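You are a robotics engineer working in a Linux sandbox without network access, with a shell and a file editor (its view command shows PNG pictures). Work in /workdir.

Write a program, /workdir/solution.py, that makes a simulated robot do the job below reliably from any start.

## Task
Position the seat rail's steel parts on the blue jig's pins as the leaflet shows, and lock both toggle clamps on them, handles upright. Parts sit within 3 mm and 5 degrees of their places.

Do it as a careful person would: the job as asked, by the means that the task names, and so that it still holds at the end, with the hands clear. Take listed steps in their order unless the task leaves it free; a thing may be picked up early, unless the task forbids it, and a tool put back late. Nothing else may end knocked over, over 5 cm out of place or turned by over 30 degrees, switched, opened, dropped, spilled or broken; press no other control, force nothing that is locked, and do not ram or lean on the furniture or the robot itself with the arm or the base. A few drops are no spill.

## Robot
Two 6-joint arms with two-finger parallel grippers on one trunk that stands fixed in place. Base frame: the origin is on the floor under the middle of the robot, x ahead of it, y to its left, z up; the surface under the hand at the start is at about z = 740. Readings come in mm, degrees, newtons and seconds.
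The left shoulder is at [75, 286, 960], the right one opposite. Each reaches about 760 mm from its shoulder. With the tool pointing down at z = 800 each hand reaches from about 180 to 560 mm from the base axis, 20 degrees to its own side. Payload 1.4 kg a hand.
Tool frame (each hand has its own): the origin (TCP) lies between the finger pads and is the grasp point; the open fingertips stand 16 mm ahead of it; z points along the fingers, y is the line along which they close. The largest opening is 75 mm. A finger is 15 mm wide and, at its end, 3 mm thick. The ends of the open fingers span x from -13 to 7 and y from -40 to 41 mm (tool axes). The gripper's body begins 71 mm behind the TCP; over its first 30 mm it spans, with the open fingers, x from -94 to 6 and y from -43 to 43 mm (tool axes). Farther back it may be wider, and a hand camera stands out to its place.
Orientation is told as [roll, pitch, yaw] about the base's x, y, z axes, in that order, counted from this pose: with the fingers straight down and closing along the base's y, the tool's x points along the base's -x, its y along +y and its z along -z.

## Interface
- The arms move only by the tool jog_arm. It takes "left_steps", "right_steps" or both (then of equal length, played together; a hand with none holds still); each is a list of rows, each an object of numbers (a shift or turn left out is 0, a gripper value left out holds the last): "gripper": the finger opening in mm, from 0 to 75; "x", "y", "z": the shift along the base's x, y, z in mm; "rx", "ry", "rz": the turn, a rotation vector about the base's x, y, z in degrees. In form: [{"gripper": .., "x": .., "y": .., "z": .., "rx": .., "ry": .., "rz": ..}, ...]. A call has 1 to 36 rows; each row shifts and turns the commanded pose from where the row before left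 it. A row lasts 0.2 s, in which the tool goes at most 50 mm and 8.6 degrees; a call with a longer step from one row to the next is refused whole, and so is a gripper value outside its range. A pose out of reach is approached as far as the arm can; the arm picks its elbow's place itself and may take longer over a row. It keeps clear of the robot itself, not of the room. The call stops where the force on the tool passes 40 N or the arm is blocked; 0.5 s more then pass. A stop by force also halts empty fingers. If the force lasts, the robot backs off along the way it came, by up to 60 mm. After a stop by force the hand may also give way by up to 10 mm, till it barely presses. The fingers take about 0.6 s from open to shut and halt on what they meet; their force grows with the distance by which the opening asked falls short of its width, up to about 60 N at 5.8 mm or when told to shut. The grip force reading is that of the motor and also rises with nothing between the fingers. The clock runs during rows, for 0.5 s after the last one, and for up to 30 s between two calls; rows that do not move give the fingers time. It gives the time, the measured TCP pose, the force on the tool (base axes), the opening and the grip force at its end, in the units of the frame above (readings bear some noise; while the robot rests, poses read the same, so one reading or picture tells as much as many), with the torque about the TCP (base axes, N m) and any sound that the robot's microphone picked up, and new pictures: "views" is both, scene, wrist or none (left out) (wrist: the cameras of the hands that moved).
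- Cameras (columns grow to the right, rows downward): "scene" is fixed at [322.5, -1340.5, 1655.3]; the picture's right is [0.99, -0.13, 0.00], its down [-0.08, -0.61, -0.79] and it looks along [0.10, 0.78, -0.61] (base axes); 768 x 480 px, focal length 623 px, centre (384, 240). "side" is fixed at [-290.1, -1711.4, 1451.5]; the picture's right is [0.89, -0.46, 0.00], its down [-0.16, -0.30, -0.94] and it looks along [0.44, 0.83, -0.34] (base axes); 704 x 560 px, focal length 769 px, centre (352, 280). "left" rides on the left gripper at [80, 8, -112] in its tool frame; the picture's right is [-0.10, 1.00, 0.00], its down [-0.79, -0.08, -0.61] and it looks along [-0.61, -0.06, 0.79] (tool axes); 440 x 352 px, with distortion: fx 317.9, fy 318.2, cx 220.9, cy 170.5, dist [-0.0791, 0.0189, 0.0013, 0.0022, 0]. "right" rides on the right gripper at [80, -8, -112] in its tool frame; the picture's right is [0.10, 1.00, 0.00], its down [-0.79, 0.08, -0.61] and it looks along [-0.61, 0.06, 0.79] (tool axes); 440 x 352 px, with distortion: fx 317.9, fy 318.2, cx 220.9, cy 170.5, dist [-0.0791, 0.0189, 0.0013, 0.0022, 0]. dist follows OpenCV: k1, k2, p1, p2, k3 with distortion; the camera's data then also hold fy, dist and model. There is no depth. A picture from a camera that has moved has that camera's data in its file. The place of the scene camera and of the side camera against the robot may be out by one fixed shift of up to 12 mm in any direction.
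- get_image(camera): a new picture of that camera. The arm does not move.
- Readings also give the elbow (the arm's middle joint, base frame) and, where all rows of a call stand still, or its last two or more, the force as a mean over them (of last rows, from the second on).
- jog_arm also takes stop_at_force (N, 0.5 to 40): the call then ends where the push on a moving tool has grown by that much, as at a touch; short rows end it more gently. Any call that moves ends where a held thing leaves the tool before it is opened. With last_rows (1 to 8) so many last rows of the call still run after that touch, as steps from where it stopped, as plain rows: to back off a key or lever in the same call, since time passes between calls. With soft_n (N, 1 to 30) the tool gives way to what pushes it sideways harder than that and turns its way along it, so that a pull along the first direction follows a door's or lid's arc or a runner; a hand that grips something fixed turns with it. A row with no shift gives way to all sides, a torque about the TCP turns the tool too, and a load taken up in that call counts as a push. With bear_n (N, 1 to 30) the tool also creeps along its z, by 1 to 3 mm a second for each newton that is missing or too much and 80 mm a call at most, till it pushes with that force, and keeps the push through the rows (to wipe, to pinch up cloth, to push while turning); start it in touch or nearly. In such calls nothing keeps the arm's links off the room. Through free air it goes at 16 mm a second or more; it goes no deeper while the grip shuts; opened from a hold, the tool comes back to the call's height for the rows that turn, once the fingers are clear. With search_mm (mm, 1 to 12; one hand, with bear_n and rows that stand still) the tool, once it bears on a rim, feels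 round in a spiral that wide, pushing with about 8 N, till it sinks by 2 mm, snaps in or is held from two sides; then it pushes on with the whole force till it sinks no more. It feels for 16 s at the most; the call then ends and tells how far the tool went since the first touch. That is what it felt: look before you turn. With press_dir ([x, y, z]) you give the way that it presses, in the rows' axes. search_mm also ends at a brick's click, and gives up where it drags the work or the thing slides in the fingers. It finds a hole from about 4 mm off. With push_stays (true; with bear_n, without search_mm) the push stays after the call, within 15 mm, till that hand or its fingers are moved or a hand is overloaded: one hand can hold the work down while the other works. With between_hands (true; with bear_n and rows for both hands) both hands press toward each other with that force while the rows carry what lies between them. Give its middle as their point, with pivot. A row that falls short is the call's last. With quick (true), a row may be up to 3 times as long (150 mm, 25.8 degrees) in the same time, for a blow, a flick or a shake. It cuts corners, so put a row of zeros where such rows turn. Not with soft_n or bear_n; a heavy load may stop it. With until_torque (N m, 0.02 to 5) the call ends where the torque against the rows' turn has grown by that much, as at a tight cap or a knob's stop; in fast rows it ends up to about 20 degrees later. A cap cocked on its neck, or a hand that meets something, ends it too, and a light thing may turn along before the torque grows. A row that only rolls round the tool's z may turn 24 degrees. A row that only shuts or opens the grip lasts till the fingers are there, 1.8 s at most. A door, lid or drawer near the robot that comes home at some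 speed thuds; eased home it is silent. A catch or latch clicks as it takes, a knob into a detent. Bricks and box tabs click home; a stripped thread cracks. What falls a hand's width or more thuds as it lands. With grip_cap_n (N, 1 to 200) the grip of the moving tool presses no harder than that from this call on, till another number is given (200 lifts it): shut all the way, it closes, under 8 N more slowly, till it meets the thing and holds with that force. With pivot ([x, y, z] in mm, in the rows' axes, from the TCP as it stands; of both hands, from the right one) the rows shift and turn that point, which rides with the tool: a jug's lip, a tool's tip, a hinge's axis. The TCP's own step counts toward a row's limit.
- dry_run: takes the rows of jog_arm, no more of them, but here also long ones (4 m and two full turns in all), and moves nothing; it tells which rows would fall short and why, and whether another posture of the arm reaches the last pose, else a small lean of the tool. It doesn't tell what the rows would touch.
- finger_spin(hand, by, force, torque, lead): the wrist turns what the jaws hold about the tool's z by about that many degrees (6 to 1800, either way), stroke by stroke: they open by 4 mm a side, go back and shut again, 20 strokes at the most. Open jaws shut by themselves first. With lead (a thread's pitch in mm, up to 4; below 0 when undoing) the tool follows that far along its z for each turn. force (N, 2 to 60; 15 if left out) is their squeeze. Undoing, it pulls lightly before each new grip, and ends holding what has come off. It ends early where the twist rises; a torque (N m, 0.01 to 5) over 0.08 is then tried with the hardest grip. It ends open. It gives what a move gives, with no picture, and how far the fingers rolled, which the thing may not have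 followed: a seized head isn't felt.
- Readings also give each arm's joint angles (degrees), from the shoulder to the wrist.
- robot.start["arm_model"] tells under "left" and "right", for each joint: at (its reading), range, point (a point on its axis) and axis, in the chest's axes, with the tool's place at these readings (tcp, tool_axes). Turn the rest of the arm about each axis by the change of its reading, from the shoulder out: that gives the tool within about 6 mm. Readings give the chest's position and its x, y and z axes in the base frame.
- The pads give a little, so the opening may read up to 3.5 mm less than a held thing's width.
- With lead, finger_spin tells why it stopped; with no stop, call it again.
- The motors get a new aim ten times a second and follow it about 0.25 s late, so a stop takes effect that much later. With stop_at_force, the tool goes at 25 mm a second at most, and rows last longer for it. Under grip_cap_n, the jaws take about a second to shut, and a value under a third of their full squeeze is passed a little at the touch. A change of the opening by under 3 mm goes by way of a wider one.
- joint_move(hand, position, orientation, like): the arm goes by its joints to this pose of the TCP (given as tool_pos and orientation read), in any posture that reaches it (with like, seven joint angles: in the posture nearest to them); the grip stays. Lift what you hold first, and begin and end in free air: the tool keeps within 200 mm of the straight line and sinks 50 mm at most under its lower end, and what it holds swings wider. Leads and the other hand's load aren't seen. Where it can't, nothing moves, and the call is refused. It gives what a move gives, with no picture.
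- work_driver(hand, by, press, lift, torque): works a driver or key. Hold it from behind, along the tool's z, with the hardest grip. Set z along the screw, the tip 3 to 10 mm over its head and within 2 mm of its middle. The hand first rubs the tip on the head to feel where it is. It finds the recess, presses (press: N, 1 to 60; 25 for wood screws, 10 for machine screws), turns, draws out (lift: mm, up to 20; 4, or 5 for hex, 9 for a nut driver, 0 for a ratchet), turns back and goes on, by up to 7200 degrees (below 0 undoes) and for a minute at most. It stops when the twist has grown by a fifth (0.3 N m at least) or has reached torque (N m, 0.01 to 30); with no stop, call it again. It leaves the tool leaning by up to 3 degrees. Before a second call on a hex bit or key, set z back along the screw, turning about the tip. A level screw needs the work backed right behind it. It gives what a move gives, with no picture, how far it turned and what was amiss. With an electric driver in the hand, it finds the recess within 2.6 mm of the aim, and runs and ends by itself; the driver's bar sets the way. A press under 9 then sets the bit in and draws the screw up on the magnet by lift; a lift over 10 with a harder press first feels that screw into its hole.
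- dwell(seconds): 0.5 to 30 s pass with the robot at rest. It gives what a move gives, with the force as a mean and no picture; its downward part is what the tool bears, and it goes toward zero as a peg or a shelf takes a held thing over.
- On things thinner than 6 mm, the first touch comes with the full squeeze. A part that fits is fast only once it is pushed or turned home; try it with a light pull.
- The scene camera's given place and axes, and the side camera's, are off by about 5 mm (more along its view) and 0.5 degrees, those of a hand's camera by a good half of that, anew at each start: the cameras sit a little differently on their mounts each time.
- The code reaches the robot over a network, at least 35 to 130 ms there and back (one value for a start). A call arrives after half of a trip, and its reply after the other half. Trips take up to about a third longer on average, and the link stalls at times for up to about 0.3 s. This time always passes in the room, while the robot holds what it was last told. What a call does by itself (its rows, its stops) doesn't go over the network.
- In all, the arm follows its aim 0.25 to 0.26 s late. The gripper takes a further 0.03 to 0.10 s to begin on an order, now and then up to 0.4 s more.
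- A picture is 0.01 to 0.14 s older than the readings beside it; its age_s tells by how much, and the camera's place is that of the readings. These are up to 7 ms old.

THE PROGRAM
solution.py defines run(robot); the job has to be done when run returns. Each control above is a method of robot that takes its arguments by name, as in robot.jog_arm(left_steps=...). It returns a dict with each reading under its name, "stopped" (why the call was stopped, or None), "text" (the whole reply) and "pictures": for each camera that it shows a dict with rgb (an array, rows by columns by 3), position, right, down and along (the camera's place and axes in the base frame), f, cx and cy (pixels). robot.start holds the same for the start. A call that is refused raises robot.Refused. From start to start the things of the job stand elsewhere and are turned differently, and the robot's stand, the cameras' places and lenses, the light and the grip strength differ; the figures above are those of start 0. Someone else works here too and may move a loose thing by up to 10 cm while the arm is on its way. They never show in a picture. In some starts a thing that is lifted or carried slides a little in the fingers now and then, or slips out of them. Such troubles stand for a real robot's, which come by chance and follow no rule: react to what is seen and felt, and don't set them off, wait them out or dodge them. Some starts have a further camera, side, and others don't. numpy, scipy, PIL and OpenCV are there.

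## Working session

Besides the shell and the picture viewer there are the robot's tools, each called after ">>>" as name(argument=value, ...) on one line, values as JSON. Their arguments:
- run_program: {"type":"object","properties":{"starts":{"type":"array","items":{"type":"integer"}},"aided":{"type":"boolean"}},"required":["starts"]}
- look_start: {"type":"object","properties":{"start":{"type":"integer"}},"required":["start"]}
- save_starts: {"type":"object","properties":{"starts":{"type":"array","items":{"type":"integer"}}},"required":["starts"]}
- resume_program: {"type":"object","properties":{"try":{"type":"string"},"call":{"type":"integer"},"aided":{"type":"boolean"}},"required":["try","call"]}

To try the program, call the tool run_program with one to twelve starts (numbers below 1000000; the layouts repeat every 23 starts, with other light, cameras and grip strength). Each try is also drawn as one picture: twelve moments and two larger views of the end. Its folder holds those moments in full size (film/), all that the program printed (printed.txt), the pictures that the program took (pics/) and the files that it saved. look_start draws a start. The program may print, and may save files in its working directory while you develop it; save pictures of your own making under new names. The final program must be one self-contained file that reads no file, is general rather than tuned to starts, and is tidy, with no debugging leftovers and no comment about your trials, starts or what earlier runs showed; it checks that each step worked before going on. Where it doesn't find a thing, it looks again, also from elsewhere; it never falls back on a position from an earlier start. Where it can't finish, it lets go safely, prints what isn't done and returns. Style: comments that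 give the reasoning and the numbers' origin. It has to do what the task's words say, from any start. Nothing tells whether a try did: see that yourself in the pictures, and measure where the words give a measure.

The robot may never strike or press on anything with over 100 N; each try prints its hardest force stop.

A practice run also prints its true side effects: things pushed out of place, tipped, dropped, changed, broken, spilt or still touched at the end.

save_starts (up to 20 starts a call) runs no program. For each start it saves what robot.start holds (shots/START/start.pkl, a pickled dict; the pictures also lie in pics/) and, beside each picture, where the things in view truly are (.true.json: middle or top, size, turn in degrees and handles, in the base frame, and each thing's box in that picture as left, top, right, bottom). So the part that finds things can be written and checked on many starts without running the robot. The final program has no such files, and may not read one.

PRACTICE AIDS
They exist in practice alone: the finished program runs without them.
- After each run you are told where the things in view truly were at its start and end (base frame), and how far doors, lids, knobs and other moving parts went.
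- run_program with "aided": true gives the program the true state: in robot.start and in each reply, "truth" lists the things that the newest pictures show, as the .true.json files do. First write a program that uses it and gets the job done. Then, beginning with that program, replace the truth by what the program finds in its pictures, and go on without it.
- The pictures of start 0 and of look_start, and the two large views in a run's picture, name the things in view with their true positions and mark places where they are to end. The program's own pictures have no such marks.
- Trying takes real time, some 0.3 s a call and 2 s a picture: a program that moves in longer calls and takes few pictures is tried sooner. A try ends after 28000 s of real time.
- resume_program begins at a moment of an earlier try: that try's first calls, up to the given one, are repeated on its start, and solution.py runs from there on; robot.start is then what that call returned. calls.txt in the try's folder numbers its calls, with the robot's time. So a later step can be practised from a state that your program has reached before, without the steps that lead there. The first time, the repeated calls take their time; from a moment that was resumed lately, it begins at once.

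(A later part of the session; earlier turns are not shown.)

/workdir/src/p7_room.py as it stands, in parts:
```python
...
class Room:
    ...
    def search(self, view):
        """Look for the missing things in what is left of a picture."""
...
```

View /workdir/tmp/ov.png

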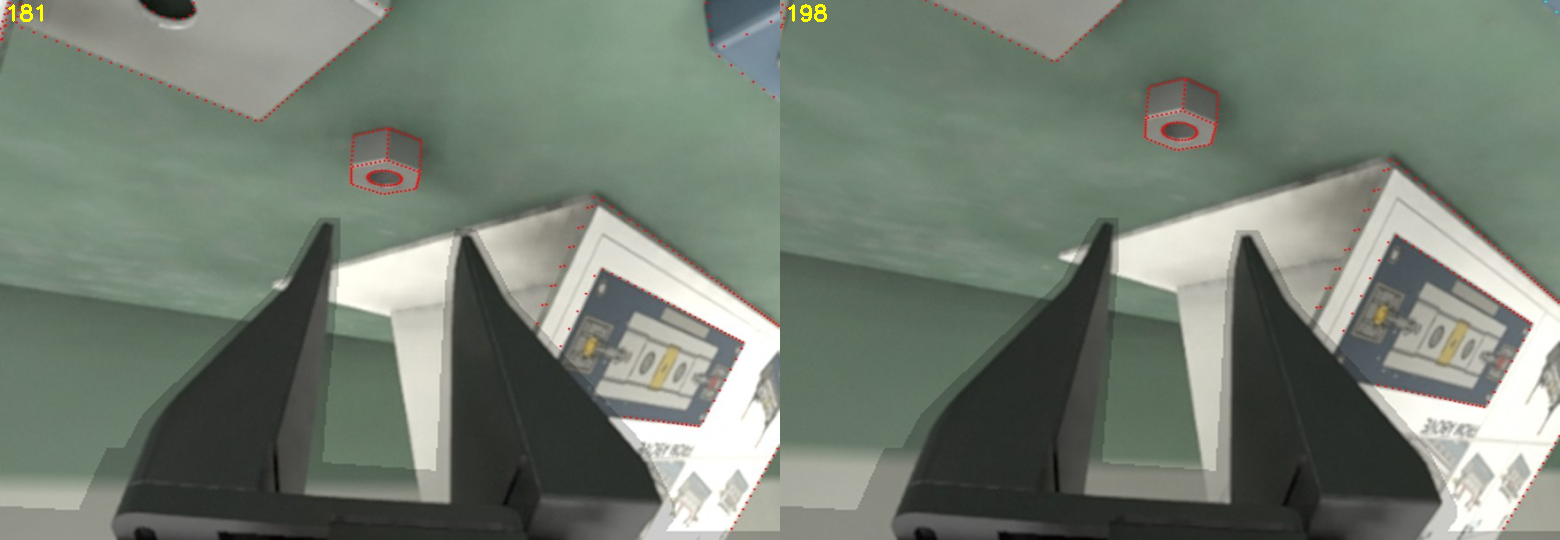

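```bash
cd /workdir; cat dev/build.sh; wc -l src/*; grep -n "def settle" -A60 src/p9*; grep -n "def nudge" -A50 src/p6*
```

```text
#!/bin/bash
# build.sh            dev build     build.sh TRY CALL   dev build that resumes     build.sh final
cd /workdir
cat src/p*.py > solution.py
if [ "$1" != final ]; then
  if [ -n "$1" ]; then echo "RESUME = ('$1', $2)" >> solution.py; else echo "RESUME = None" >> solution.py; fi
  cat dev/hooks.py $3 >> solution.py
fi
python3 -m py_compile solution.py && rm -rf __pycache__
   165 src/p1_geometry.py
   147 src/p2_shapes.py
   207 src/p3_kinds.py
   277 src/p4_vision.py
   147 src/p5_belief.py
   124 src/p6_arm.py
   277 src/p7_room.py
   473 src/p8_plan.py
   385 src/p9_job.py
  2202 total
68:    def settle(self, hand, aim, spots, tolerances, free=True):
69-        """Shake the arm until the spots are near their aim, across and in height. free: whether it is sure to touch nothing."""
70-        arm = self.arms[hand]
71-        if free:
72-            arm.anchor()
73-        for leniency in (1.0, 1.2, 1.4, 1.6, 1.8, 1.8, 1.8):
74-            arm.home_in(self.belief.joints(hand, aim)) if free else arm.nudge(self.belief.joints(hand, aim), shake=True)
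75-            if np.all(np.abs(self.miss(hand, aim, spots)) < leniency * np.array(tolerances)):
76-                return
77-        raise Setback(f"the {hand} arm won't come to rest at its aim")
78-
79-    def press(self, hand, aim, spots, tolerance):
80-        """Go down to an aim and tell how far above it the arm stays. Only a near miss gets a push, of some 1 N a mm."""
81-        for push in (0, 2, 4, 6):
82-            self.arms[hand].nudge(self.belief.joints(hand, shift(z=-push) @ aim), shake=True)
83-            high = self.miss(hand, aim, spots)[1]
84-            if high < tolerance or (push and high > 5.5):
85-                break
86-        return high
87-
88-    def look_at(self, hand, thing, R, distance, doubt=None):
89-        """Look at a thing from about that far along the tool's axis; from elsewhere if that doesn't show it."""
90-        thing.fit = None
91-        for tries in range(3):
92-            goals = list(itertools.islice(self.planner.viewpoints(hand, thing, R, distance + 30 * tries, self.margin(hand)), 1 + 8 * tries))
93-            if goals:
94-                self.travel(hand, goals[-1], 75)
95-                self.room.look(hand, {thing: doubt})
96-                if not thing.known or (thing.fit and thing.fit.share > 0.3):
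97-                    break
98-        return thing.known and thing.fit is not None
99-
100-    def across(self, turn=0):
101-        """The tool's axes for a slanting view across the rail from the robot's side, which shows heights."""
102-        J = self.room.place(self.room.jig)
103-        return J[:3, :3] @ rz(turn + 180 * (J[0, 0] < 0)) @ ry(-20) @ DOWN
104-
105-    # ---- finding
106-
107-    def survey(self, needed):
108-        """Look round until every thing is found and each loose part has been seen plainly twice.
109-
110-        The search is longer while a thing of the needed kinds is missing."""
111-        room = self.room
112-        lacking = lambda: [thing.kind.name for thing in room.missing() if thing.kind in (JIG, LEAFLET, *needed)]
113-        for looks in range(45):
114-            doubtful = [part for part in room.loose() if part.sightings < 2]
115-            raw = [hand for hand in HANDS if room.jig_views[hand] < 2]
116-            if not (room.missing() or doubtful or raw) or (looks >= 20 and not lacking()):
117-                break
118-            if looks % 10 == 0 and (looks or not room.jig.known):
119-                for hand in HANDS:
120-                    self.park(hand)
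121-                room.unseen = np.maximum(room.unseen, 0.05)
122-                for camera in self.cameras:
123-                    if room.missing():
124-                        room.look(camera)
125-            near = lambda thing, size: np.exp(-0.5 * np.square((room.CELLS - room.place(thing)[:3, 3]) / size).sum(1))
126-            if room.jig.known and raw:
127-                wanted, hands = near(room.jig, 60), raw[:1]
128-            else:
103:    def nudge(self, goal, shake=False):
104-        """A small move. The command goes past the goal by the friction and returns to it, so no force is left.
105-
106-        That is good to about 2 mm. Shaking works the friction out of the joints and is three times as exact."""
107-        bias, friction = self.bias(goal), self.friction(goal)
108-        aims = self.q + np.outer((0.5, 1, 1), goal - self.q) + np.clip((goal - self.q) / 0.3, -1, 1) * friction
109-        # One joint swings against its neighbours, which keeps the tool within some 2 mm sideways.
110-        against = np.arange(6) == (2 if goal[2] > 45 else 3)
111-        swings = goal + self.SWINGS * np.where(against, -friction, friction) if shake else []
112-        self.play(np.array([*aims, *swings, goal]) + bias)
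113-
114-    def home_in(self, goal):
115-        """In free air, what is still amiss after shaking is the arm's sag in this posture."""
116-        self.nudge(goal, shake=True)
117-        self.sag = (self.sag + 0.3 * np.clip(goal - self.q, -1, 1)).clip(-0.7, 0.7)
118-
119-    def grip(self, gap, force=FIRM):
120-        """Move the fingers with the arm slack, leaving any load to what it rests on."""
121-        self.load = None
122-        self.play([self.q + self.sag] * 5, gap, grip_cap_n=force)
123-
124-
```

```bash
cd /workdir; cat src/p6_arm.py | sed -n 1,102p; grep -n "settle" src/p9*; sed -n 20,68p src/p9_job.py
```

```text
# ---------------------------------------------------------------------------- motion

FIRM = 200  # as a limit for the grip, in newtons: none


class Setback(Exception):
    """A step didn't work out; it may when tried again."""


class Slip(Setback):
    """The robot felt a part leave its fingers."""


class Arm:
    """Drives one arm by its joints, in the angles that its motors read."""

    # A moving joint trails its command by this much, and joints 2 to 5 by more with the weight
    # that their gears bear (measured by going to and fro in many postures).
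    FRICTION, GEARING = np.array([0.38, 0.43, 0.43, 0.6, 0.63, 0.73]), np.array([0.85, 0.5, 0.25, 0])
    # Fading swings, from well over the friction to well under it, in two rows each.
    SWINGS = (np.linspace(1.35, 0.5, 8) * (-1) ** np.arange(8)).repeat(2)[:, None]
    SAG = np.array([0, -0.25, -0.05, -0.08, 0, 0])  # what a command usually needs on top of the joints' goal
    STIFFNESS = np.array([80, 80, 80, 10, 10, 10])  # N m per radian, from how far the joints yield to a part's weight

    def __init__(self, robot, hand):
        self.robot, self.hand = robot, hand
        self.on_move = lambda hand, q: None
        self.note(robot.start)
        self.sag = self.SAG.copy()
        self.aim = self.q + self.sag  # the command, which the rows add to
        self.load = None  # the weight in the fingers, and its centre in the tool frame

    def note(self, reply):
        self.q, self.gap = read_joints(reply, self.hand), reply[self.hand + "_finger_gap"]
        self.angles = [float(angle) for angle in reply[self.hand + "_joint angles"]]
        self.on_move(self.hand, self.q)

    def anchor(self):
        """Make sure that the robot's command is the aim: rows only add to it, and it may have dropped some."""
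        T = forward(self.hand, self.aim)
        R = T[:3, :3] @ DOWN
        angles = np.degrees([math.atan2(R[2, 1], R[2, 2]), -math.asin(R[2, 0]), math.atan2(R[1, 0], R[0, 0])])
        with contextlib.suppress(self.robot.Refused):  # the next steps still go by what is measured
            self.note(self.robot.joint_move(hand=self.hand, position=T[:3, 3].tolist(), orientation=angles.tolist(), like=self.angles))

    def friction(self, q):
        return self.FRICTION + np.pad(self.GEARING * np.abs(levers(q)), 1)

    def bias(self, q):
        """What a command needs on top of q to hold the arm there, with its load."""
        if self.load is None:
            return self.sag
        weight, centre = self.load
        heights = np.array([carry(forward(self.hand, q + step), centre)[2] for step in np.eye(7, 6) * np.degrees(0.01)])
        torques = weight * (heights[:6] - heights[6]) / 0.01 / 1000
        return self.sag + np.degrees(torques / self.STIFFNESS)

    def play(self, aims, gap=None, **options):
        """Send joint commands as rows, cut to the longest step that a row may take."""
        path = [self.aim]
        for aim in aims:
            step = untwist(inv(forward(self.hand, path[-1])) @ forward(self.hand, aim))
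            pieces = int(max(np.linalg.norm(step[:3]) / 46, np.linalg.norm(step[3:]) / 8)) + 1
            path.extend(np.linspace(path[-1], aim, pieces + 1)[1:])
        for first in range(0, len(path) - 1, 36):
            piece, rows = path[first:first + 37], []
            for A, B in itertools.pairwise(forward(self.hand, q) for q in piece):
                values = np.r_[B[:3, 3] - A[:3, 3], untwist(B @ inv(A))[3:]]
                rows.append(dict(zip(("x", "y", "z", "rx", "ry", "rz"), map(float, values))))
            if gap is not None:
                rows[0]["gripper"] = float(gap)
            try:
                reply = self.robot.jog_arm(**{self.hand + "_steps": rows}, **options)
            except self.robot.Refused as refusal:
                raise Setback(str(refusal)) from refusal
            self.note(reply)
            self.aim = piece[-1]
            if reply["stopped"] or "out of reach" in reply["text"]:  # the robot has dropped the rest of its command
                self.aim = self.q + self.bias(self.q)
                self.anchor()
                if reply["stopped"]:
                    raise (Slip if "left the tool" in reply["stopped"] else Setback)(reply["stopped"])
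                break

    def glide(self, path, gap=None):
        """Go through waypoints (joints, speed), easing in and out of each leg and leading each joint by its friction."""
        aims, q = [], self.q
        for goal, speed in path:
            poses = [forward(self.hand, q + (goal - q) * i / 4) for i in range(5)]
            steps = np.array([untwist(inv(A) @ B) for A, B in zip(poses, poses[1:])])
            # Full speed is 36 mm or 6.5 degrees a row; faster, the soft arm swings past its goal.
            length = 4 * max(np.linalg.norm(steps[:, :3], axis=1).max() / 36, np.linalg.norm(steps[:, 3:], axis=1).max() / 6.5) / speed
            count = math.ceil(length + min(3.0, 2.5 * math.sqrt(length)))
            pace = np.minimum(np.minimum(np.arange(count), np.arange(count)[::-1]) + 1, 4)
            way = np.clip((goal - q) / 0.3, -1, 1)
            leg = [at + self.bias(at) + way * self.friction(at) for at in q + np.outer(np.cumsum(pace) / pace.sum(), goal - q)]
            if aims and len(aims) + len(leg) > 32:
                self.play(aims, gap)
                aims = []
            aims, q = aims + leg, goal
        self.play(aims + [aims[-1], aims[-1], q + self.bias(q)], gap)

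68:    def settle(self, hand, aim, spots, tolerances, free=True):
161:        self.settle(hand, aim(rise), tips, (2.0, 4.5))
164:            self.settle(hand, aim(10), tips, (1.2, 3.0))
165:        self.settle(hand, aim(), tips, (1.3, 0.9) if pinch.in_holes else (2.0, 2.3), free=False)
214:        self.settle(hand, aim(rise), holes(), (3.0, 4.5))
218:            self.settle(hand, aim(hover), holes(), (1.1, 3.0))
305:            self.settle(hand, aim(now) @ shift(z=-40), tips, (2.5, 4.0))
307:            self.settle(hand, aim(now), tips, (1.8, 2.5))

    def margin(self, hand):
        """Room to keep on the way. An arm is some 30 mm off until the jig has been seen from it."""
        return 18.0 if self.room.jig_views[hand] >= 2 else 45.0

    def travel(self, hand, goal, gap=None):
        """Go to these joint angles round all obstacles."""
        arm, part = self.arms[hand], self.room.held(hand)
        cloud = hand_balls(max(arm.gap, gap or 0))
        if part:
            cloud = np.vstack([cloud, balls(carry(inv(self.belief.tool(hand)) @ self.room.place(part), part.kind.skin), 0)])
        margin = self.margin(hand)
        path = Space(self.room, hand, plan=False).route(goal, cloud, margin)
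        if path is None:
            raise Setback(f"the {hand} arm has no clear way")
        self.way_out.pop(hand, None)
        # The slower the arm goes, the closer it keeps to its way.
        arm.glide([(q, (0.7 if part else 1.0) * np.interp(spare, (margin - 14, margin), (0.4, 1))) for q, spare in path], gap)
        if np.abs(arm.q - goal).max() > 5:
            raise Setback(f"the {hand} arm didn't get where it was sent")

    def park(self, hand):
        if np.abs(self.arms[hand].q - Space.PARKED).max() > 5:
            self.travel(hand, Space.PARKED, 75)

    def use(self, hand):
        self.park(HANDS[hand == HANDS[0]])

    def miss(self, hand, aim, spots):
        """How far some spots of the tool frame are from where the aim puts them: across, and too high."""
        error = carry(self.belief.tool(hand), spots) - carry(aim, spots)
        return np.linalg.norm(error[:, :2], axis=1).max(), error[:, 2].mean()

    def slide(self, hand, aim):
        """Go straight and slowly, in pieces short enough for the joints' arcs not to matter."""
        start = self.belief.tool(hand)
        step = untwist(inv(start) @ aim)
        pieces = int(np.linalg.norm(step[:3]) / 28) + 1
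        path = [self.belief.joints(hand, start @ twist(step * (k + 1) / pieces)) for k in range(pieces)]
        self.arms[hand].glide([(q.clip(JOINT_MIN - 2, JOINT_MAX + 2), 0.3) for q in path])

    def creep(self, hand, aim):
        """Go straight in short steps that leave no force behind, so that a part on its pins doesn't jam."""
        start = self.belief.tool(hand)
        step = untwist(inv(start) @ aim)
        for share in np.linspace(0, 1, int(np.linalg.norm(step[:3]) / 10) + 2)[1:]:
            self.arms[hand].nudge(self.belief.joints(hand, start @ twist(step * share)).clip(JOINT_MIN - 2, JOINT_MAX + 2))

    def settle(self, hand, aim, spots, tolerances, free=True):
```

```bash
cd /workdir; ls runs | tail -14; W=260 dev/lg 050_start122 178 204
```

```text
048_start5
048_start8
050_start113
050_start114
050_start115
050_start116
050_start117
050_start118
050_start119
050_start120
050_start121
050_start122
050_start123
050_start124
[179] look right: jig q0.59 sh0.1 s2; nut q0.78 sh1.0 s6 e[1.9 0.4 -0.3] -2d tilt0/0
[181] look right: jig q0.81 sh0.0 s4
[182] anchor [0 -0.1 -1.7 0.4 0 -0.1]
[189] !! stopped in row 12 (right hand): the force on the tool passed its limit at 40 N (the readings are from after the stop); the commanded pose is now the measured one | right joints allow a turn about the tool's z of: [30.0, -80.0] / stops so far: 1, the h
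[190] pick SETBACK stopped in row 12 (right hand): the force on the tool passed its limit at 40 N (the readings are from after the stop); the commanded pose is now the measured one
[190] back_off
[194] next_move [679 -420.6 739.9] -> 28.3 nut right grip(w19 pitch40) table[469.5 -456.8 740 ]@-44
[194] pick nut right grip(w19 pitch40)
[196] look right: jig q0.86 sh0.0 s3; nut q0.82 sh1.0 s1 e[2.1 0.4 -0.3] -1d tilt0/0
[198] look right: 
[204] grip 0 cap 200 -> 18.1 52.8N
```

```bash
cd /workdir; sed -n 150,200p src/p9_job.py; grep -n "^\[18[0-9]\]\|^\[19[0-9]\]\|^\[20[0-4]\]" runs/050_start122/dev.txt | cut -c1-260; ls runs/050_start122; sed -n 178,206p runs/050_start122/calls.txt | cut -c1-200
```

```text
        self.use(hand)
        if not self.look_at(hand, part, planned[:3, :3], 90 + kind.body.high[2]) or apart(aim(), planned) > 20:
            raise Setback(f"the {kind.name} isn't where it was")
        if self.planner.stance(Space(room, hand, skip=[part], slack=1.0), kind, room.place(part), grip, True) >= BLOCKED:
            raise Setback(f"the {kind.name} lies otherwise than it seemed")
        rise = self.planner.rise(kind, room.place(part))
        self.travel(hand, belief.joints(hand, aim(rise)), grip.wide)
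        room.look(hand)
        if not (part.fit or room.screened(hand, part)) or apart(aim(), planned) > 20:
            raise Setback(f"the {kind.name} isn't where it was")
        self.way_out[hand] = aim(rise)
        self.settle(hand, aim(rise), tips, (2.0, 4.5))
        self.slide(hand, aim(12))
        if pinch.in_holes:  # which leave the fingers 2 mm all round, and take only their tips
            self.settle(hand, aim(10), tips, (1.2, 3.0))
        self.settle(hand, aim(), tips, (1.3, 0.9) if pinch.in_holes else (2.0, 2.3), free=False)

        # The closing jaws centre the part and square it to the pads; the rest stays as it was.
        lay, on_pins, grasp = room.place(part), part.parent is room.jig, belief.tool(hand)
        lifted = lambda height: shift(*lay[:3, :3] @ grip.way * height) @ grasp
        in_hand = inv(grip.pose @ twist(untwist(inv(aim()) @ grasp) * (1, 0, 1, 0, 1, 0)))
        askew = 0.4 * np.abs(untwist(inv(grip.pose) @ grip.coming)[3:])  # friction may leave some of it
        # Slick pads squeeze sloping faces out of a firm grip, rough ones need it: if one force has failed, another may hold.
        arm.grip(grip.shut, (30, 22, FIRM, 17)[len(part.tried) % 4] if pinch.sloping else FIRM)
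        part.grip, part.origin, part.tumbled = grip, Place(lay), False
        belief.put(part, in_hand, np.r_[1.2, 0.8, 1.2, 2 + askew], parent=hand, pivot=shift(*FINGERTIP))
        if pinch.anyhow or abs(arm.gap - abs(pinch.width)) < 6:
            arm.load = kind.weight, carry(in_hand, kind.centre)
            (self.creep if on_pins else self.slide)(hand, lifted(rise))
            if pinch.anyhow or self.in_fingers(part, hand) or room.screened(hand, part):
                return
            self.slide(hand, lifted(rise - 12 if on_pins else 4))
        arm.grip(grip.wide)
        belief.put(part, lay, kind.spread)
        raise Setback(f"the {kind.name} wasn't gripped well")

    def in_fingers(self, part, hand):
        """See how the part sits in the fingers: as it was, slid a little, or swung about the pads."""
        for doubt in (Room.SLID, 2.5 * Room.SLID, (6, 2, 6, 4, 30, 4)):
            self.room.look(hand, {part: doubt})
            if part.fit:
                return True
        return False

    def put(self, part, hand, place):
        room, belief, arm, kind = self.room, self.belief, self.arms[hand], part.kind
        held = lambda: inv(belief.tool(hand)) @ room.place(part)
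        aim = lambda height: shift(z=height) @ self.planner.pose_of(place) @ inv(held())
        holes = lambda: carry(held(), kind.holes)

        def check():
calls.txt
dev.txt
film
film.png
ov
pics
printed.txt
solution.py
178 529.6 s jog_arm
179 529.6 s get_image
180 534.9 s jog_arm
181 535.0 s get_image
182 536.2 s joint_move
183 541.6 s jog_arm
184 547.0 s jog_arm
185 552.5 s jog_arm
186 554.9 s jog_arm
187 560.3 s jog_arm
188 565.8 s jog_arm
189 568.7 s jog_arm
190 569.5 s joint_move
191 570.9 s jog_arm
192 572.3 s jog_arm
193 573.6 s jog_arm
194 575.0 s jog_arm
195 584.4 s jog_arm
196 584.4 s get_image
197 592.4 s jog_arm
198 592.4 s get_image
199 593.6 s joint_move
200 599.1 s jog_arm
201 604.4 s jog_arm
202 606.6 s jog_arm
203 612.0 s jog_arm
204 613.5 s jog_arm
205 616.7 s jog_arm
206 616.7 s get_image
```

```bash
cd /workdir; cat dev/hooks.py | head -120; cat dev/lg; grep -n "" runs/050_start122/dev.txt | awk -F: '$0 ~ /(18[0-9]|19[0-9]|20[0-4])[] ]/' | cut -c1-240 | head -50
```

```text
# ======================================================================= DEV HOOKS
import pickle as _pk, time as _tm, os as _os, traceback as _tb, io as _io, sys as _sys
np.set_printoptions(precision=1, suppress=True, linewidth=200)
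_NAMES = {'deep rail channel': CHANNEL, 'shallow closing panel': PANEL, 'dark bulkhead': BULKHEAD, 'weld nut': NUT, 'seat bracket': SEAT, 'belt bracket': BELT}
class _D: limit = float(open('/workdir/dev/limit').read()); repeats = 0; why = None; calls = 0; clock = 0; truth = []; depth = 0; job = None; pics = 0; log = None; t0 = _tm.time(); last = None; force = {}
def _log(*a):
    if _D.log is None: _D.log = open('dev.txt', 'w')
    print(f"[{_D.calls:4d} {_D.clock:6.0f}s]" + '  ' * _D.depth, *a, file=_D.log, flush=True)
class _Robot:
    def __init__(s, r): s.r = r; s.start = r.start; s.Refused = r.Refused
    def __getattr__(s, n):
        f = getattr(s.r, n)
        def g(**k):
            if _D.clock > _D.limit or _D.repeats > 5: raise KeyboardInterrupt
            rep = f(**k); _D.calls += 1; _D.clock = rep.get('clock', _D.clock); _D.last = rep
            if n == 'get_image':
                t = rep.get('truth'); _D.truth = (t.get('things', []) if isinstance(t, dict) else t) or []
            if n != 'get_image' and (rep.get('stopped') or any(w in rep['text'] for w in ('reach', 'short', 'sound', 'heard', 'thud', 'click'))):
                _log('!!', rep.get('stopped'), '|', ' / '.join(l for l in rep['text'].split('\n') if not l.startswith(('left_', 'right_', 'chest', 'clock', 'stopped in')))[:400])
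            return rep
        return g
def _desc(a):
    if isinstance(a, Thing): return a.kind.name
    if isinstance(a, Kind): return a.name
    if isinstance(a, str): return a
    if isinstance(a, Place): return f"{'jig' if a.jig else 'table'}{a.pose[:3,3]}@{math.degrees(math.atan2(a.pose[1,0],a.pose[0,0])):.0f}"
    if isinstance(a, Grip): return f"grip(w{a.pinch.width} pitch{-math.degrees(math.asin(a.pose[2,0])):.0f}" + ('' if np.allclose(a.pose, a.coming) else f" askew{untwist(inv(a.pose)@a.coming)[3:].round()} way{a.way}") + ')'
    if isinstance(a, (int, float)): return f"{a:.1f}"
    return ''
def _wrap(cls, name, after=None):
    f = getattr(cls, name)
    def g(s, *a, **k):
        if not after: _log(name, *filter(None, map(_desc, a)))
        _D.depth += 1; c = _tm.process_time(); n = _D.calls
        try: r = f(s, *a, **k)
        except Setback as e:
            _D.depth -= 1; _log(name, 'SETBACK', e)
            if _D.depth == 0: _D.repeats = _D.repeats + 1 if str(e) == _D.why and "injected" not in str(e) else 0; _D.why = str(e)
            raise
        _D.depth -= 1
        if after: _log(name, after(s, r, *a, **k), f"({_D.calls-n} calls, cpu {_tm.process_time()-c:.1f})")
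        return r
    setattr(cls, name, g)
def _cl(room, c):
    return f" angle {room.angle(c, CLAMP_AXLES[room.clamps.index(c)]):.1f} true {[t['now'] for t in _D.truth if t['name'].endswith('clamp')]}"
def _err(room, part):
    T = room.place(part); c = [t for t in _D.truth if _NAMES.get(t['name']) is part.kind]
    if not c: return ''
    pts = carry(T, np.vstack(part.kind.body.solids)); m = carry(T, part.kind.body.middle)
    t = min(c, key=lambda t: np.linalg.norm(m - t['centre'])); per = 360 / len(part.kind.turns)
    dy = (math.degrees(math.atan2(T[1, 0], T[0, 0])) - (t['yaw'] - 90) + per / 2) % per - per / 2
    return f" e{m - t['centre']} {dy:.0f}d tilt{math.degrees(math.acos(min(1,T[2,2]))):.0f}/{t['tilt']}"
def _after_look(room, view, camera, doubts={}):
    k = 2 if camera in HANDS else 1
    im = (255 * (view.rgb / 255.) ** 0.7).astype(np.uint8); im[view.mask > 0] = im[view.mask > 0] * 0.8
    im = cv2.resize(im, None, fx=k, fy=k, interpolation=cv2.INTER_CUBIC); out = []
    for th in [room.jig, room.leaflet] + room.clamps + room.parts:
        if not th.known: continue
        T = inv(room.belief.camera(camera)) @ room.place(th); tr = Trace(view, th.kind, T, room.blockers(camera, th))
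        if len(tr.points):
            for u in (tr.at(T)[0] + .5) * k - .5: cv2.circle(im, tuple(np.rint(u * 16).astype(int)), 10, (255, 0, 0) if th.fit else (0, 255, 255), -1, cv2.LINE_AA, 4)
        if th.fit and (th.parent in HANDS or th in doubts or th is room.jig or (th in room.parts and th.parent is None and th.sightings < 2 and th.fit.share > .6)):
            out.append(f"{th.kind.name[:5]}{'*' if th.parent in HANDS else ''} q{th.fit.quality:.2f} sh{th.fit.share:.1f} s{th.fit.surprise:.0f}{'D' if th.fit.doubt is not None else ''}" + (_err(room, th) if th in room.parts else _cl(room, th) if th in room.clamps else ''))
        elif th in doubts: out.append(f"{th.kind.name[:5]} NOFIT")
    _os.makedirs('ov', exist_ok=True); cv2.imwrite(f'ov/{_D.calls:04d}.jpg', im[..., ::-1], [1, 88])
    _save(f'ov/{_D.calls:04d}.pkl', dict(before=_D.before, picture=_D.last['pictures'][camera], camera=camera, truth=_D.truth, doubts=[(([room.jig, room.leaflet] + room.clamps + room.parts).index(t), d) for t, d in doubts.items()]))
    return f"{camera}: " + '; '.join(out) + (f" missing {[t.kind.name[:4] for t in room.missing()]}" if room.missing() else '')
_G = {k: v for k, v in globals().items() if isinstance(v, Kind)}
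_CLS = {k: v for k, v in globals().items() if isinstance(v, type) and k[0] != '_'}
class _P(_pk.Pickler):
    def persistent_id(s, o):
        if isinstance(o, Kind): return next(k for k, v in _G.items() if v is o)
        if isinstance(o, _Robot): return 'robot'
        if isinstance(o, type) and _CLS.get(o.__name__) is o: return 'class ' + o.__name__
        if isinstance(o, View) and not hasattr(o, '_keep'): return 'none'
class _U(_pk.Unpickler):
    def persistent_load(s, i): return s.robot if i == 'robot' else None if i == 'none' else _CLS[i[6:]] if i.startswith('class ') else _G[i]
def _dumps(o):
    b = _io.BytesIO(); _P(b).dump(o); return b.getvalue()
def _loads(b, robot):
    u = _U(_io.BytesIO(b)); u.robot = robot; return u.load()
def _save(fn, o): open(fn, 'wb').write(_pk.dumps(o))
_look = Room.look
def _look2(s, *a, **k):
    _D.before = _dumps(_D.job); return _look(s, *a, **k)
Room.look = _look2
_wrap(Room, 'look', _after_look)
exec(open('/workdir/dev/wraps.py').read())
def _lenses(job, robot):
    job.room.lenses = {h: View(h, _pk.loads(open('/workdir/tmp/lens.pkl', 'rb').read())[h]) for h in HANDS}
    for v in job.room.lenses.values(): v.mask[300:] = 1; v.mask[200:, :110] = 1; v.mask[200:, 330:] = 1
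_run, _Job = run, Job
def run(robot):
    global Job
    robot = _Robot(robot); _os.makedirs('ov', exist_ok=True)
    if RESUME:
        d = _pk.load(open(f'/workdir/runs/{RESUME[0]}/ov/{RESUME[1]:04d}.pkl', 'rb')); _D.calls = RESUME[1] - 1
        job = _loads(d['before'], robot); _lenses(job, robot)
    else: job = _Job(robot)
    if 'experiment' in globals(): _D.job = job; return experiment(job, robot)
    _D.job = job; Job = lambda r: job; work = job.work
    def work2():
        try: work()
        except Exception: _log(_tb.format_exc()); print(_tb.format_exc()[-500:]); raise
    _Job.work = lambda s: work2()
    try: _run(robot)
    except KeyboardInterrupt: print('DEV STOP')
    print(f"END calls {_D.calls} clock {_D.clock:.0f} cpu {_tm.process_time():.0f} real {_tm.time() - _D.t0:.0f}")
#!/bin/bash
# lg RUN FROM TO [exclude regex]
awk -v a=${2:-0} -v b=${3:-99999} '{ if (match($0,/^\[ *[0-9]+/)) n=substr($0,2,RLENGTH-1)+0; if (n>=a && n<=b) print }' /workdir/runs/$1/dev.txt | grep -v -E "${4:-nudge|travel|look_at|survey|slide|settle}" | sed -E 's/ \([0-9]+ calls, cpu [0-9]\.[0-9]\)//; s/sag\[.*//; s/ +/ /g; s/\[ /[/g; s/\. / /g; s/ [0-9]+s\]/]/' | cut -c1-${W:-170}
37:[  35    110s] next_move [338.2 120.8 739.9] -> 4.1 channel right grip(w-43 pitch10) jig[ 0.  0. 34.]@180 (0 calls, cpu 0.6)
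53:[  47    150s]   grip 75 cap 200 -> 41.2 0.1N (1 calls, cpu 0.0)
77:[  66    212s]   grip 36 cap 200 -> 36.0 0.1N (1 calls, cpu 0.0)
84:[  69    221s] next_move [ 398.1 -105.4  739.8] -> 2.6 bulkhead right grip(w1.6 pitch20) jig[  0.  -45.   35.6]@180 (0 calls, cpu 2.2)
96:[  78    246s]   grip 0 cap 200 -> 0.9 53.5N (1 calls, cpu 0.0)
114:[  92    287s]   grip 8.6 cap 200 -> 9.0 0.1N (1 calls, cpu 0.0)
140:[ 109    332s]   grip 0 cap 200 -> 1.2 53.1N (1 calls, cpu 0.0)
151:[ 120    362s]   grip 8.6 cap 200 -> 8.2 0.2N (1 calls, cpu 0.0)
170:[ 133    397s]   grip 0 cap 200 -> 1.2 53.0N (1 calls, cpu 0.0)
189:[ 149    445s]   grip 8.6 cap 200 -> 8.4 0.1N (1 calls, cpu 0.0)
196:[ 152    454s] next_move [ 442.1 -347.5  739.8] -> 9.1 nut right grip(w19 pitch30) jig[ 0.  45.  37.2]@180 (0 calls, cpu 1.6)
208:[ 161    478s]   grip 0 cap 200 -> 18.2 53.1N (1 calls, cpu 0.0)
224:[ 174    513s]   grip 26 cap 200 -> 25.8 0.0N (1 calls, cpu 0.0)
236:[ 180    535s]   travel right [ 663.9 -425.3  785.2] q[-17.  72.  38.  37.  62. -36.] off[ 0.  -0.2  2.  -0.8  0.2  0.2] legs[21, 3] (1 calls, cpu 0.3)
237:[ 181    535s]   look right: jig q0.81 sh0.0 s4 (1 calls, cpu 0.5)
238:[ 182    536s]     anchor [ 0.  -0.1 -1.7  0.4  0.  -0.1]
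239:[ 183    542s]     nudge shake off [-0.  -0.2 -0.9  0.6  0.1 -0.1] dp [ 1.8 -1.3  6.2] F[-5.   2.6  0.2] (1 calls, cpu 0.0)
240:[ 184    547s]     nudge shake off [-0.   1.3 -0.7  0.5  0.  -0. ] dp [ -2.6   0.5 -10. ] F[1.2 0.  0.4] (1 calls, cpu 0.0)
241:[ 185    552s]     nudge shake off [-0.   0.4 -0.6  0.2 -0.1 -0.2] dp [ 0.3 -0.2 -1.3] F[-2.7  0.4 -0.6] (1 calls, cpu 0.0)
242:[ 185    552s]   settle tol (2.0, 4.5) miss [ 0.3 -1.3] sag[ 0.  -0.6  0.5 -0.4 -0.   0.1] (4 calls, cpu 0.0)
243:[ 186    555s]   slide miss [-1.8 -0.4 -1.8  0.1 -0.3 -0.3] F[-4.1  1.9  0.1] (1 calls, cpu 0.0)
244:[ 187    560s]     nudge shake off [-0.1  0.5 -3.3  1.5 -0.1  0.1] dp [ 7.  -2.5 12.7] F[ 1.8 -0.7  0.5] (1 calls, cpu 0.0)
245:[ 188    566s]     nudge shake off [ 0.2 -1.3  0.2 -0.4  0.   0.3] dp [ 4.8  1.  13.2] F[-5.9  2.1  0. ] (1 calls, cpu 0.0)
246:[ 189    569s]       !! stopped in row 12 (right hand): the force on the tool passed its limit at 40 N (the readings are from after the stop); the commanded pose is now the measured one | right joints allow a turn about the tool's z of:
247:[ 190    570s]     nudge SETBACK stopped in row 12 (right hand): the force on the tool passed its limit at 40 N (the readings are from after the stop); the commanded pose is now the measured one
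248:[ 190    570s]   settle SETBACK stopped in row 12 (right hand): the force on the tool passed its limit at 40 N (the readings are from after the stop); the commanded pose is now the measured one
249:[ 190    570s] pick SETBACK stopped in row 12 (right hand): the force on the tool passed its limit at 40 N (the readings are from after the stop); the commanded pose is now the measured one
250:[ 190    570s] back_off
251:[ 191    571s]   nudge off [ 0.  -0.4  2.2 -1.3 -0.1  0.1] dp [-4.   1.5 -7.2] F[ 3.1 -1.4 -0.2] (1 calls, cpu 0.0)
252:[ 192    572s]   nudge off [-0.  -0.1  1.5 -0.7 -0.   0. ] dp [-3.6  0.8 -6.7] F[ 5.3 -1.8 -1.3] (1 calls, cpu 0.0)
253:[ 193    574s]   nudge off [ 0.  -1.1  1.1 -0.7 -0.1  0. ] dp [1.1 0.  6.1] F[-6.   2.2  0.6] (1 calls, cpu 0.0)
254:[ 194    575s]   nudge off [ 0.  -0.1 -0.5  0.2 -0.1  0.1] dp [1.4 0.2 3.4] F[-3.7  0.9 -0.5] (1 calls, cpu 0.0)
255:[ 194    575s] survey
256:[ 194    575s] next_move [ 679.  -420.6  739.9] -> 28.3 nut right grip(w19 pitch40) table[ 469.5 -456.8  740. ]@-44 (0 calls, cpu 0.8)
257:[ 194    575s] pick nut right grip(w19 pitch40)
258:[ 194    575s]   look_at right nut 99.6
259:[ 195    584s]     travel right [ 608.  -359.4  865.8] q[ -4.  62.  35.  61. 105.  26.] off[-0.  -0.4  1.8 -1.  -0.4  0.2] legs[3, 31, 19] (1 calls, cpu 0.9)
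260:[ 196    584s]     look right: jig q0.86 sh0.0 s3; nut q0.82 sh1.0 s1 e[ 2.1  0.4 -0.3] -1d tilt0/0 (1 calls, cpu 0.8)
261:[ 197    592s]   travel right [ 669.4 -423.1  796. ] q[-17.  72.  37.  37.  61. -36.] off[ 0.1 -0.9  1.3 -0.7  0.4  0.3] legs[17, 33, 4] (1 calls, cpu 0.6)
262:[ 198    592s]   look right:  (1 calls, cpu 0.5)
263:[ 200    599s]     nudge shake off [ 0.1 -0.6  0.  -0.4 -0.   0.1] dp [ 2.7 -0.1  6.4] F[-2.3  1.2 -0.6] (1 calls, cpu 0.0)
264:[ 201    604s]     nudge shake off [ 0.1 -0.5  1.3 -0.7  0.1  0.1] dp [-1.4  0.9 -1.5] F[ 4.2 -1.6  0. ] (1 calls, cpu 0.0)
265:[ 201    604s]   settle tol (2.0, 4.5) miss [ 1.7 -1.5] sag[-0.  -0.3  0.2 -0.1 -0.1  0.1] (3 calls, cpu 0.0)
266:[ 202    607s]   slide miss [-1.6 -0.3 -0.8  0.2 -0.2 -0.1] F[-4.1  1.7  0.9] (1 calls, cpu 0.0)
267:[ 203    612s]     nudge shake off [ 0.1 -0.3  1.  -0.7 -0.1  0.1] dp [-0.8  1.3 -1.3] F[ 1.6 -1.  -1.1] (1 calls, cpu 0.0)
268:[ 203    612s]   settle tol (2.0, 2.3) miss [ 1.4 -1.3] sag[-0.  -0.3  0.2 -0.1 -0.1  0.1] (1 calls, cpu 0.0)
269:[ 204    614s]   grip 0 cap 200 -> 18.1 52.8N (1 calls, cpu 0.0)
280:[ 214    642s]   grip 26 cap 200 -> 26.1 0.1N (1 calls, cpu 0.0)
298:[ 226    669s]   grip 0 cap 200 -> 18.1 53.3N (1 calls, cpu 0.0)
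315:[ 241    715s]   grip 26 cap 200 -> 25.9 0.1N (1 calls, cpu 0.0)
```

```bash
cd /workdir; cat > tmp/st.py <<'E'
import re,glob,numpy as np
rows=[]
for f in sorted(glob.glob('runs/04[0-9]_*/dev.txt')+glob.glob('runs/050_*/dev.txt')):
    L=open(f).read().split('\n')
    for i,l in enumerate(L):
        if 'settle tol (2.0, 2.3)' in l or 'settle tol (1.3, 0.9)' in l or 'settle SETBACK' in l:
            j=i-1;ds=[]
            while j>0 and ('nudge' in L[j] or '!!' in L[j]):
                m=re.search(r'dp \[(.*?)\]',L[j])
                if m: ds.append(np.array(m.group(1).split(),float))
                j-=1
            ds=ds[::-1]
            if ds: rows.append((max(np.linalg.norm(d) for d in ds),f[5:-8],l[:14],'SETBACK' in l,[round(float(np.linalg.norm(d)),1) for d in ds]))
print(len(rows))
for r in sorted(rows,reverse=True)[:25]: print(r[1:])
E
python3 tmp/st.py; cat runs/050_start122/printed.txt | tail -8; sed -n 200,385p src/p9_job.py
```

```text
385
('048_start8', '[  78    259s]', True, [21.2, 21.0, 21.1, 21.2, 21.4, 21.3, 21.2])
('048_start21', '[ 126    436s]', False, [5.9, 3.5, 6.1, 5.6, 5.3, 15.8, 5.3])
('050_start122', '[ 190    570s]', True, [14.7, 14.1])
('048_start22', '[ 146    472s]', False, [5.4, 3.2, 10.9, 3.0])
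('050_start115', '[ 301    902s]', False, [4.1, 10.5, 2.9, 1.6])
('043_start27', '[ 384   1140s]', False, [9.4, 9.4, 8.5, 3.8])
('050_start123', '[ 125    406s]', False, [9.0, 1.5])
('048_start13', '[ 137    461s]', False, [8.9, 2.2])
('048_start13', '[ 207    678s]', False, [8.6, 2.4])
('048_start5', '[ 223    731s]', False, [2.4, 7.0, 4.0])
('050_start121', '[  41    142s]', False, [6.8, 1.5])
('048_start13', '[ 158    532s]', False, [3.5, 6.2, 3.4])
('043_start36', '[ 306    926s]', False, [6.1, 2.1])
('048_start3', '[ 189    636s]', False, [5.4, 1.0])
('048_start21', '[  92    291s]', False, [2.8, 2.5, 4.6, 5.2, 4.7])
('048_start22', '[  85    266s]', False, [5.2, 0.7])
('042_start10', '[ 175    469s]', False, [5.1, 2.9])
('050_start115', '[  69    198s]', False, [3.6, 5.1, 3.0])
('043_start24', '[  34     92s]', False, [5.0, 1.6])
('048_start21', '[ 221    734s]', False, [4.9, 1.5])
('043_start34', '[  37    101s]', False, [4.7, 2.2])
('050_start113', '[ 306    949s]', False, [4.7, 2.4])
('048_start10', '[ 262    822s]', False, [3.2, 4.5, 2.3])
('043_start30', '[  39    112s]', False, [3.5, 4.2, 3.5])
('050_start119', '[ 258    795s]', False, [4.2, 3.1])
Trying again: stopped in row 12 (right hand): the force on the tool passed its limit at 40 N (the readings are from after the stop); the commanded pose is now the measured one
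All parts are on their pins and both clamps are locked.
END calls 421 clock 1193 cpu 130 real 1446
        def check():
            if place.jig and not self.in_fingers(part, hand):
                raise Setback(f"the {kind.name} isn't seen in the fingers")
            grip = Grip(inv(held()), part.grip.pinch)
            cost = self.planner.stance(Space(room, hand, slack=2.0), kind, self.planner.pose_of(place), grip, False)
            if cost >= BLOCKED and place is not part.origin:
                raise Setback(f"the {kind.name} sits in the fingers otherwise than planned")

        rise, hover = self.planner.rise(kind, self.planner.pose_of(place)), place.through + 5
        self.travel(hand, belief.joints(hand, aim(rise)))
        if not place.jig:
            room.look(hand)
        check()
        self.way_out[hand] = aim(rise)
        self.settle(hand, aim(rise), holes(), (3.0, 4.5))
        if place.jig:
            self.slide(hand, aim(hover + 2))
            check()
            self.settle(hand, aim(hover), holes(), (1.1, 3.0))
        else:
            self.slide(hand, aim(hover + 6))
        # Down in short steps: a part that has missed its pin holds the soft arm back.
        for height in [*np.arange(hover - 12, 3, -12), 0]:
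            high = self.press(hand, aim(height), holes(), 3.5 if height else 1.0)
            if high > 4.5 and height + high > (min(10, place.through / 2) if place.jig else 10):
                raise Setback(f"the {kind.name} doesn't go down")
        # A part that is let go on an edge tips toward the hand, which has to draw out from under it.
        arm.grip(part.grip.free if place.level else part.grip.wide)
        belief.put(part, place.pose, self.ON_PINS if place.jig else self.SET_DOWN, parent=place.jig)
        self.way_out[hand] = shift(z=rise) @ belief.tool(hand) if place.level else belief.tool(hand) @ shift(z=-1.2 * kind.body.radius)
        self.slide(hand, self.way_out[hand])

    def seated(self, part, hand, place):
        """Whether a part is seen at a place. Across the line of sight a fit is good to 1 mm, and a part that
        is 3 mm too high or 5 degrees askew shows some 2 mm off; along that line a fit tells little.

        Among the jig's many edges a fit may go astray, so one bad view can be outvoted by two good ones."""
        votes = 0
        for turn, doubt in ((0, 1), (40, 2), (-40, 2), (0, 3)):
            self.belief.put(part, place.pose, self.ON_PINS, parent=place.jig)
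            seen = self.look_at(hand, part, self.across(turn), 110, doubt * np.array([1.5, 1.5, 3, 1.5, 1.5, 4]))
            wanted, found = (carry(inv(self.belief.camera(hand)) @ T, part.kind.skin) for T in (self.planner.pose_of(place), self.room.place(part)))
            votes += 1 if seen and np.linalg.norm(np.cross(found, unit(wanted)), axis=1).mean() < 1.6 else -1
            if votes > 0:
                # The pins hold it truer than a fit tells; from now on it helps to place the cameras.
                self.belief.put(part, place.pose, [0.4, 0.4, 0.2, 0.2, 0.2, 25 / part.kind.body.radius], parent=place.jig)
                return True
            if votes < -1 and seen:
                break
        if not seen:
            self.room.lose(part)
        return False

    def place_for(self, part, kind):
        """A part that is left in the hand goes on toward its place if it is of this kind and is seen, else onto
        the table, or at worst back to where it was taken."""
        onward = part.kind is kind and self.in_fingers(part, part.parent)
        moves = self.planner.moves(part, False, aside=None if onward else np.zeros((0, 4)))
        return moves[0][-1] if moves else part.origin

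    def load(self, kind):
        """Move one part a step on: onto one of this kind's places, or on the table where that helps."""
        room = self.room
        if part := next(filter(None, map(room.held, HANDS)), None):
            hand, place = part.parent, self.place_for(part, kind)
        else:
            self.survey([kind])
            parts = [part for part in room.parts if part.kind is kind and part not in room.loaded]
            if not (move := self.planner.next_move(parts)):
                for part in parts:  # it may not lie as it seemed, so it is sought anew
                    room.lose(part)
                raise Setback(f"no way to move the {kind.name} is within reach")
            _, part, hand, grip, place = move
            self.pick(part, hand, grip)
        self.put(part, hand, place)
        if not place.level:
            room.lose(part)
        elif not place.jig:
            part.tried = []
            self.look_at(hand, part, self.belief.tool(hand)[:3, :3], 120)
        elif self.seated(part, hand, place):
            room.loaded[part] = min(room.places[kind], key=lambda other: apart(other.pose, place.pose))
        else:
            raise Setback(f"the {kind.name} doesn't sit right")

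    # ---- clamping

    def upright(self, hand, clamp, axle):
        """Look at a clamp's handle, and tell whether it stands upright; its angle is seen to about 1 degree."""
        for turn, doubt in ((0, 2), (30, 8), (-30, 30)):
            if self.look_at(hand, clamp, self.across(turn), 130, (0, 0, 0, doubt, 0, 0)):
                return abs(self.room.angle(clamp, axle)) < 2.5
        raise Setback("a clamp's handle isn't seen")

    def lock(self, clamp, axle):
        """Pinch a clamp's handle, swing it up, push it home and see that it stays there."""
        room, belief = self.room, self.belief
        hand, arc = self.planner.swing(clamp, axle)
        arm, aim = self.arms[hand], lambda angle: room.place(room.jig) @ axle @ arc(angle)
        self.use(hand)
        if not self.upright(hand, clamp, axle):
            now, tips = room.angle(clamp, axle), FINGERTIP[None]
            self.travel(hand, belief.joints(hand, aim(now) @ shift(z=-40)), HANDLE + 14)
            room.look(hand)
            self.way_out[hand] = aim(now) @ shift(z=-40)
            self.settle(hand, aim(now) @ shift(z=-40), tips, (2.5, 4.0))
            self.slide(hand, aim(now))
            self.settle(hand, aim(now), tips, (1.8, 2.5))
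            arm.grip(HANDLE - 4)  # lightly, so that the handle can turn between the pads
            try:
                if arm.gap < HANDLE - 3:
                    raise Setback("the fingers missed a clamp's handle")
                # The toggle resists over its last 8 degrees. It is home when the pinch gets no farther at about
                # upright; each degree of command beyond that presses with some 4 N.
                for angle in np.r_[np.arange(now - 8, 8, -8), np.arange(4, -9, -2)]:
                    arm.nudge(belief.joints(hand, aim(angle)))
                    pinch = carry(inv(room.place(room.jig) @ axle) @ belief.tool(hand), PINCH)
                    before, now = now, math.degrees(math.atan2(pinch[1], pinch[2]))
                    if now < 2 and now - angle > 2.5 and before - now < 0.8:
                        break
            finally:
                belief.put(clamp, axle @ pose(rx(-max(now, 0))), [0.3, 0.3, 0.3, 3, 0.2, 0.2], parent=room.jig)
                self.way_out[hand] = belief.tool(hand) @ shift(z=-40)
                arm.grip(HANDLE + 14)
            self.slide(hand, self.way_out[hand])
            if not self.upright(hand, clamp, axle):
                raise Setback("a clamp's handle isn't upright")
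        self.locked.append(clamp)

    # ---- the whole

    def back_off(self):
        """After a setback, a hand that is down among the things goes out the way it came."""
        for hand, arm in self.arms.items():
            if not self.room.held(hand):
                arm.load = None
            if hand in self.way_out and apart(self.way_out[hand], self.belief.tool(hand)) > 5:
                self.creep(hand, self.way_out[hand])
            self.way_out.pop(hand, None)

    def insist(self, step, done):
        """Repeat a step until it is done, backing off after each setback."""
        troubled = False
        for _ in range(self.PATIENCE):
            try:
                if troubled:
                    troubled = False
                    self.back_off()
                step()
            except Setback as setback:
                print("Trying again:", setback)
                troubled = True
                for part in filter(None, map(self.room.held, HANDS)) if isinstance(setback, Slip) else []:
                    self.room.lose(part)
            if done():
                return
        raise TimeoutError("too many setbacks")

    def work(self):
        for kind, _ in STEPS:
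            if self.room.vacant(kind):
                self.insist(lambda: self.load(kind), lambda: not self.room.vacant(kind))
        for clamp, axle in zip(self.room.clamps, CLAMP_AXLES):
            self.insist(lambda: self.lock(clamp, axle), lambda: clamp in self.locked)

    def stand_clear(self):
        """Set down whatever is still held, and draw both arms in."""
        for part in filter(None, map(self.room.held, HANDS)):
            self.put(part, part.parent, self.place_for(part, None))
        for hand in HANDS:
            self.park(hand)

    def undone(self):
        parts = [f"{kind.name} not in place" for kind, _ in STEPS for _ in self.room.vacant(kind)]
        return parts + ["clamp not locked"] * (len(self.room.clamps) - len(self.locked))


def run(robot):
    job = Job(robot)
    resting = lambda: all(np.abs(arm.q - Space.PARKED).max() <= 5 for arm in job.arms.values())
    for task in (job.work, lambda: job.insist(job.stand_clear, resting)):
        try:
            task()
        except Exception as trouble:  # whatever stopped the work, the hands still have to let go and clear off
            print("Giving up:", trouble)
    print("Not done: " + ", ".join(job.undone()) if job.undone() else "All parts are on their pins and both clamps are locked.")
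```

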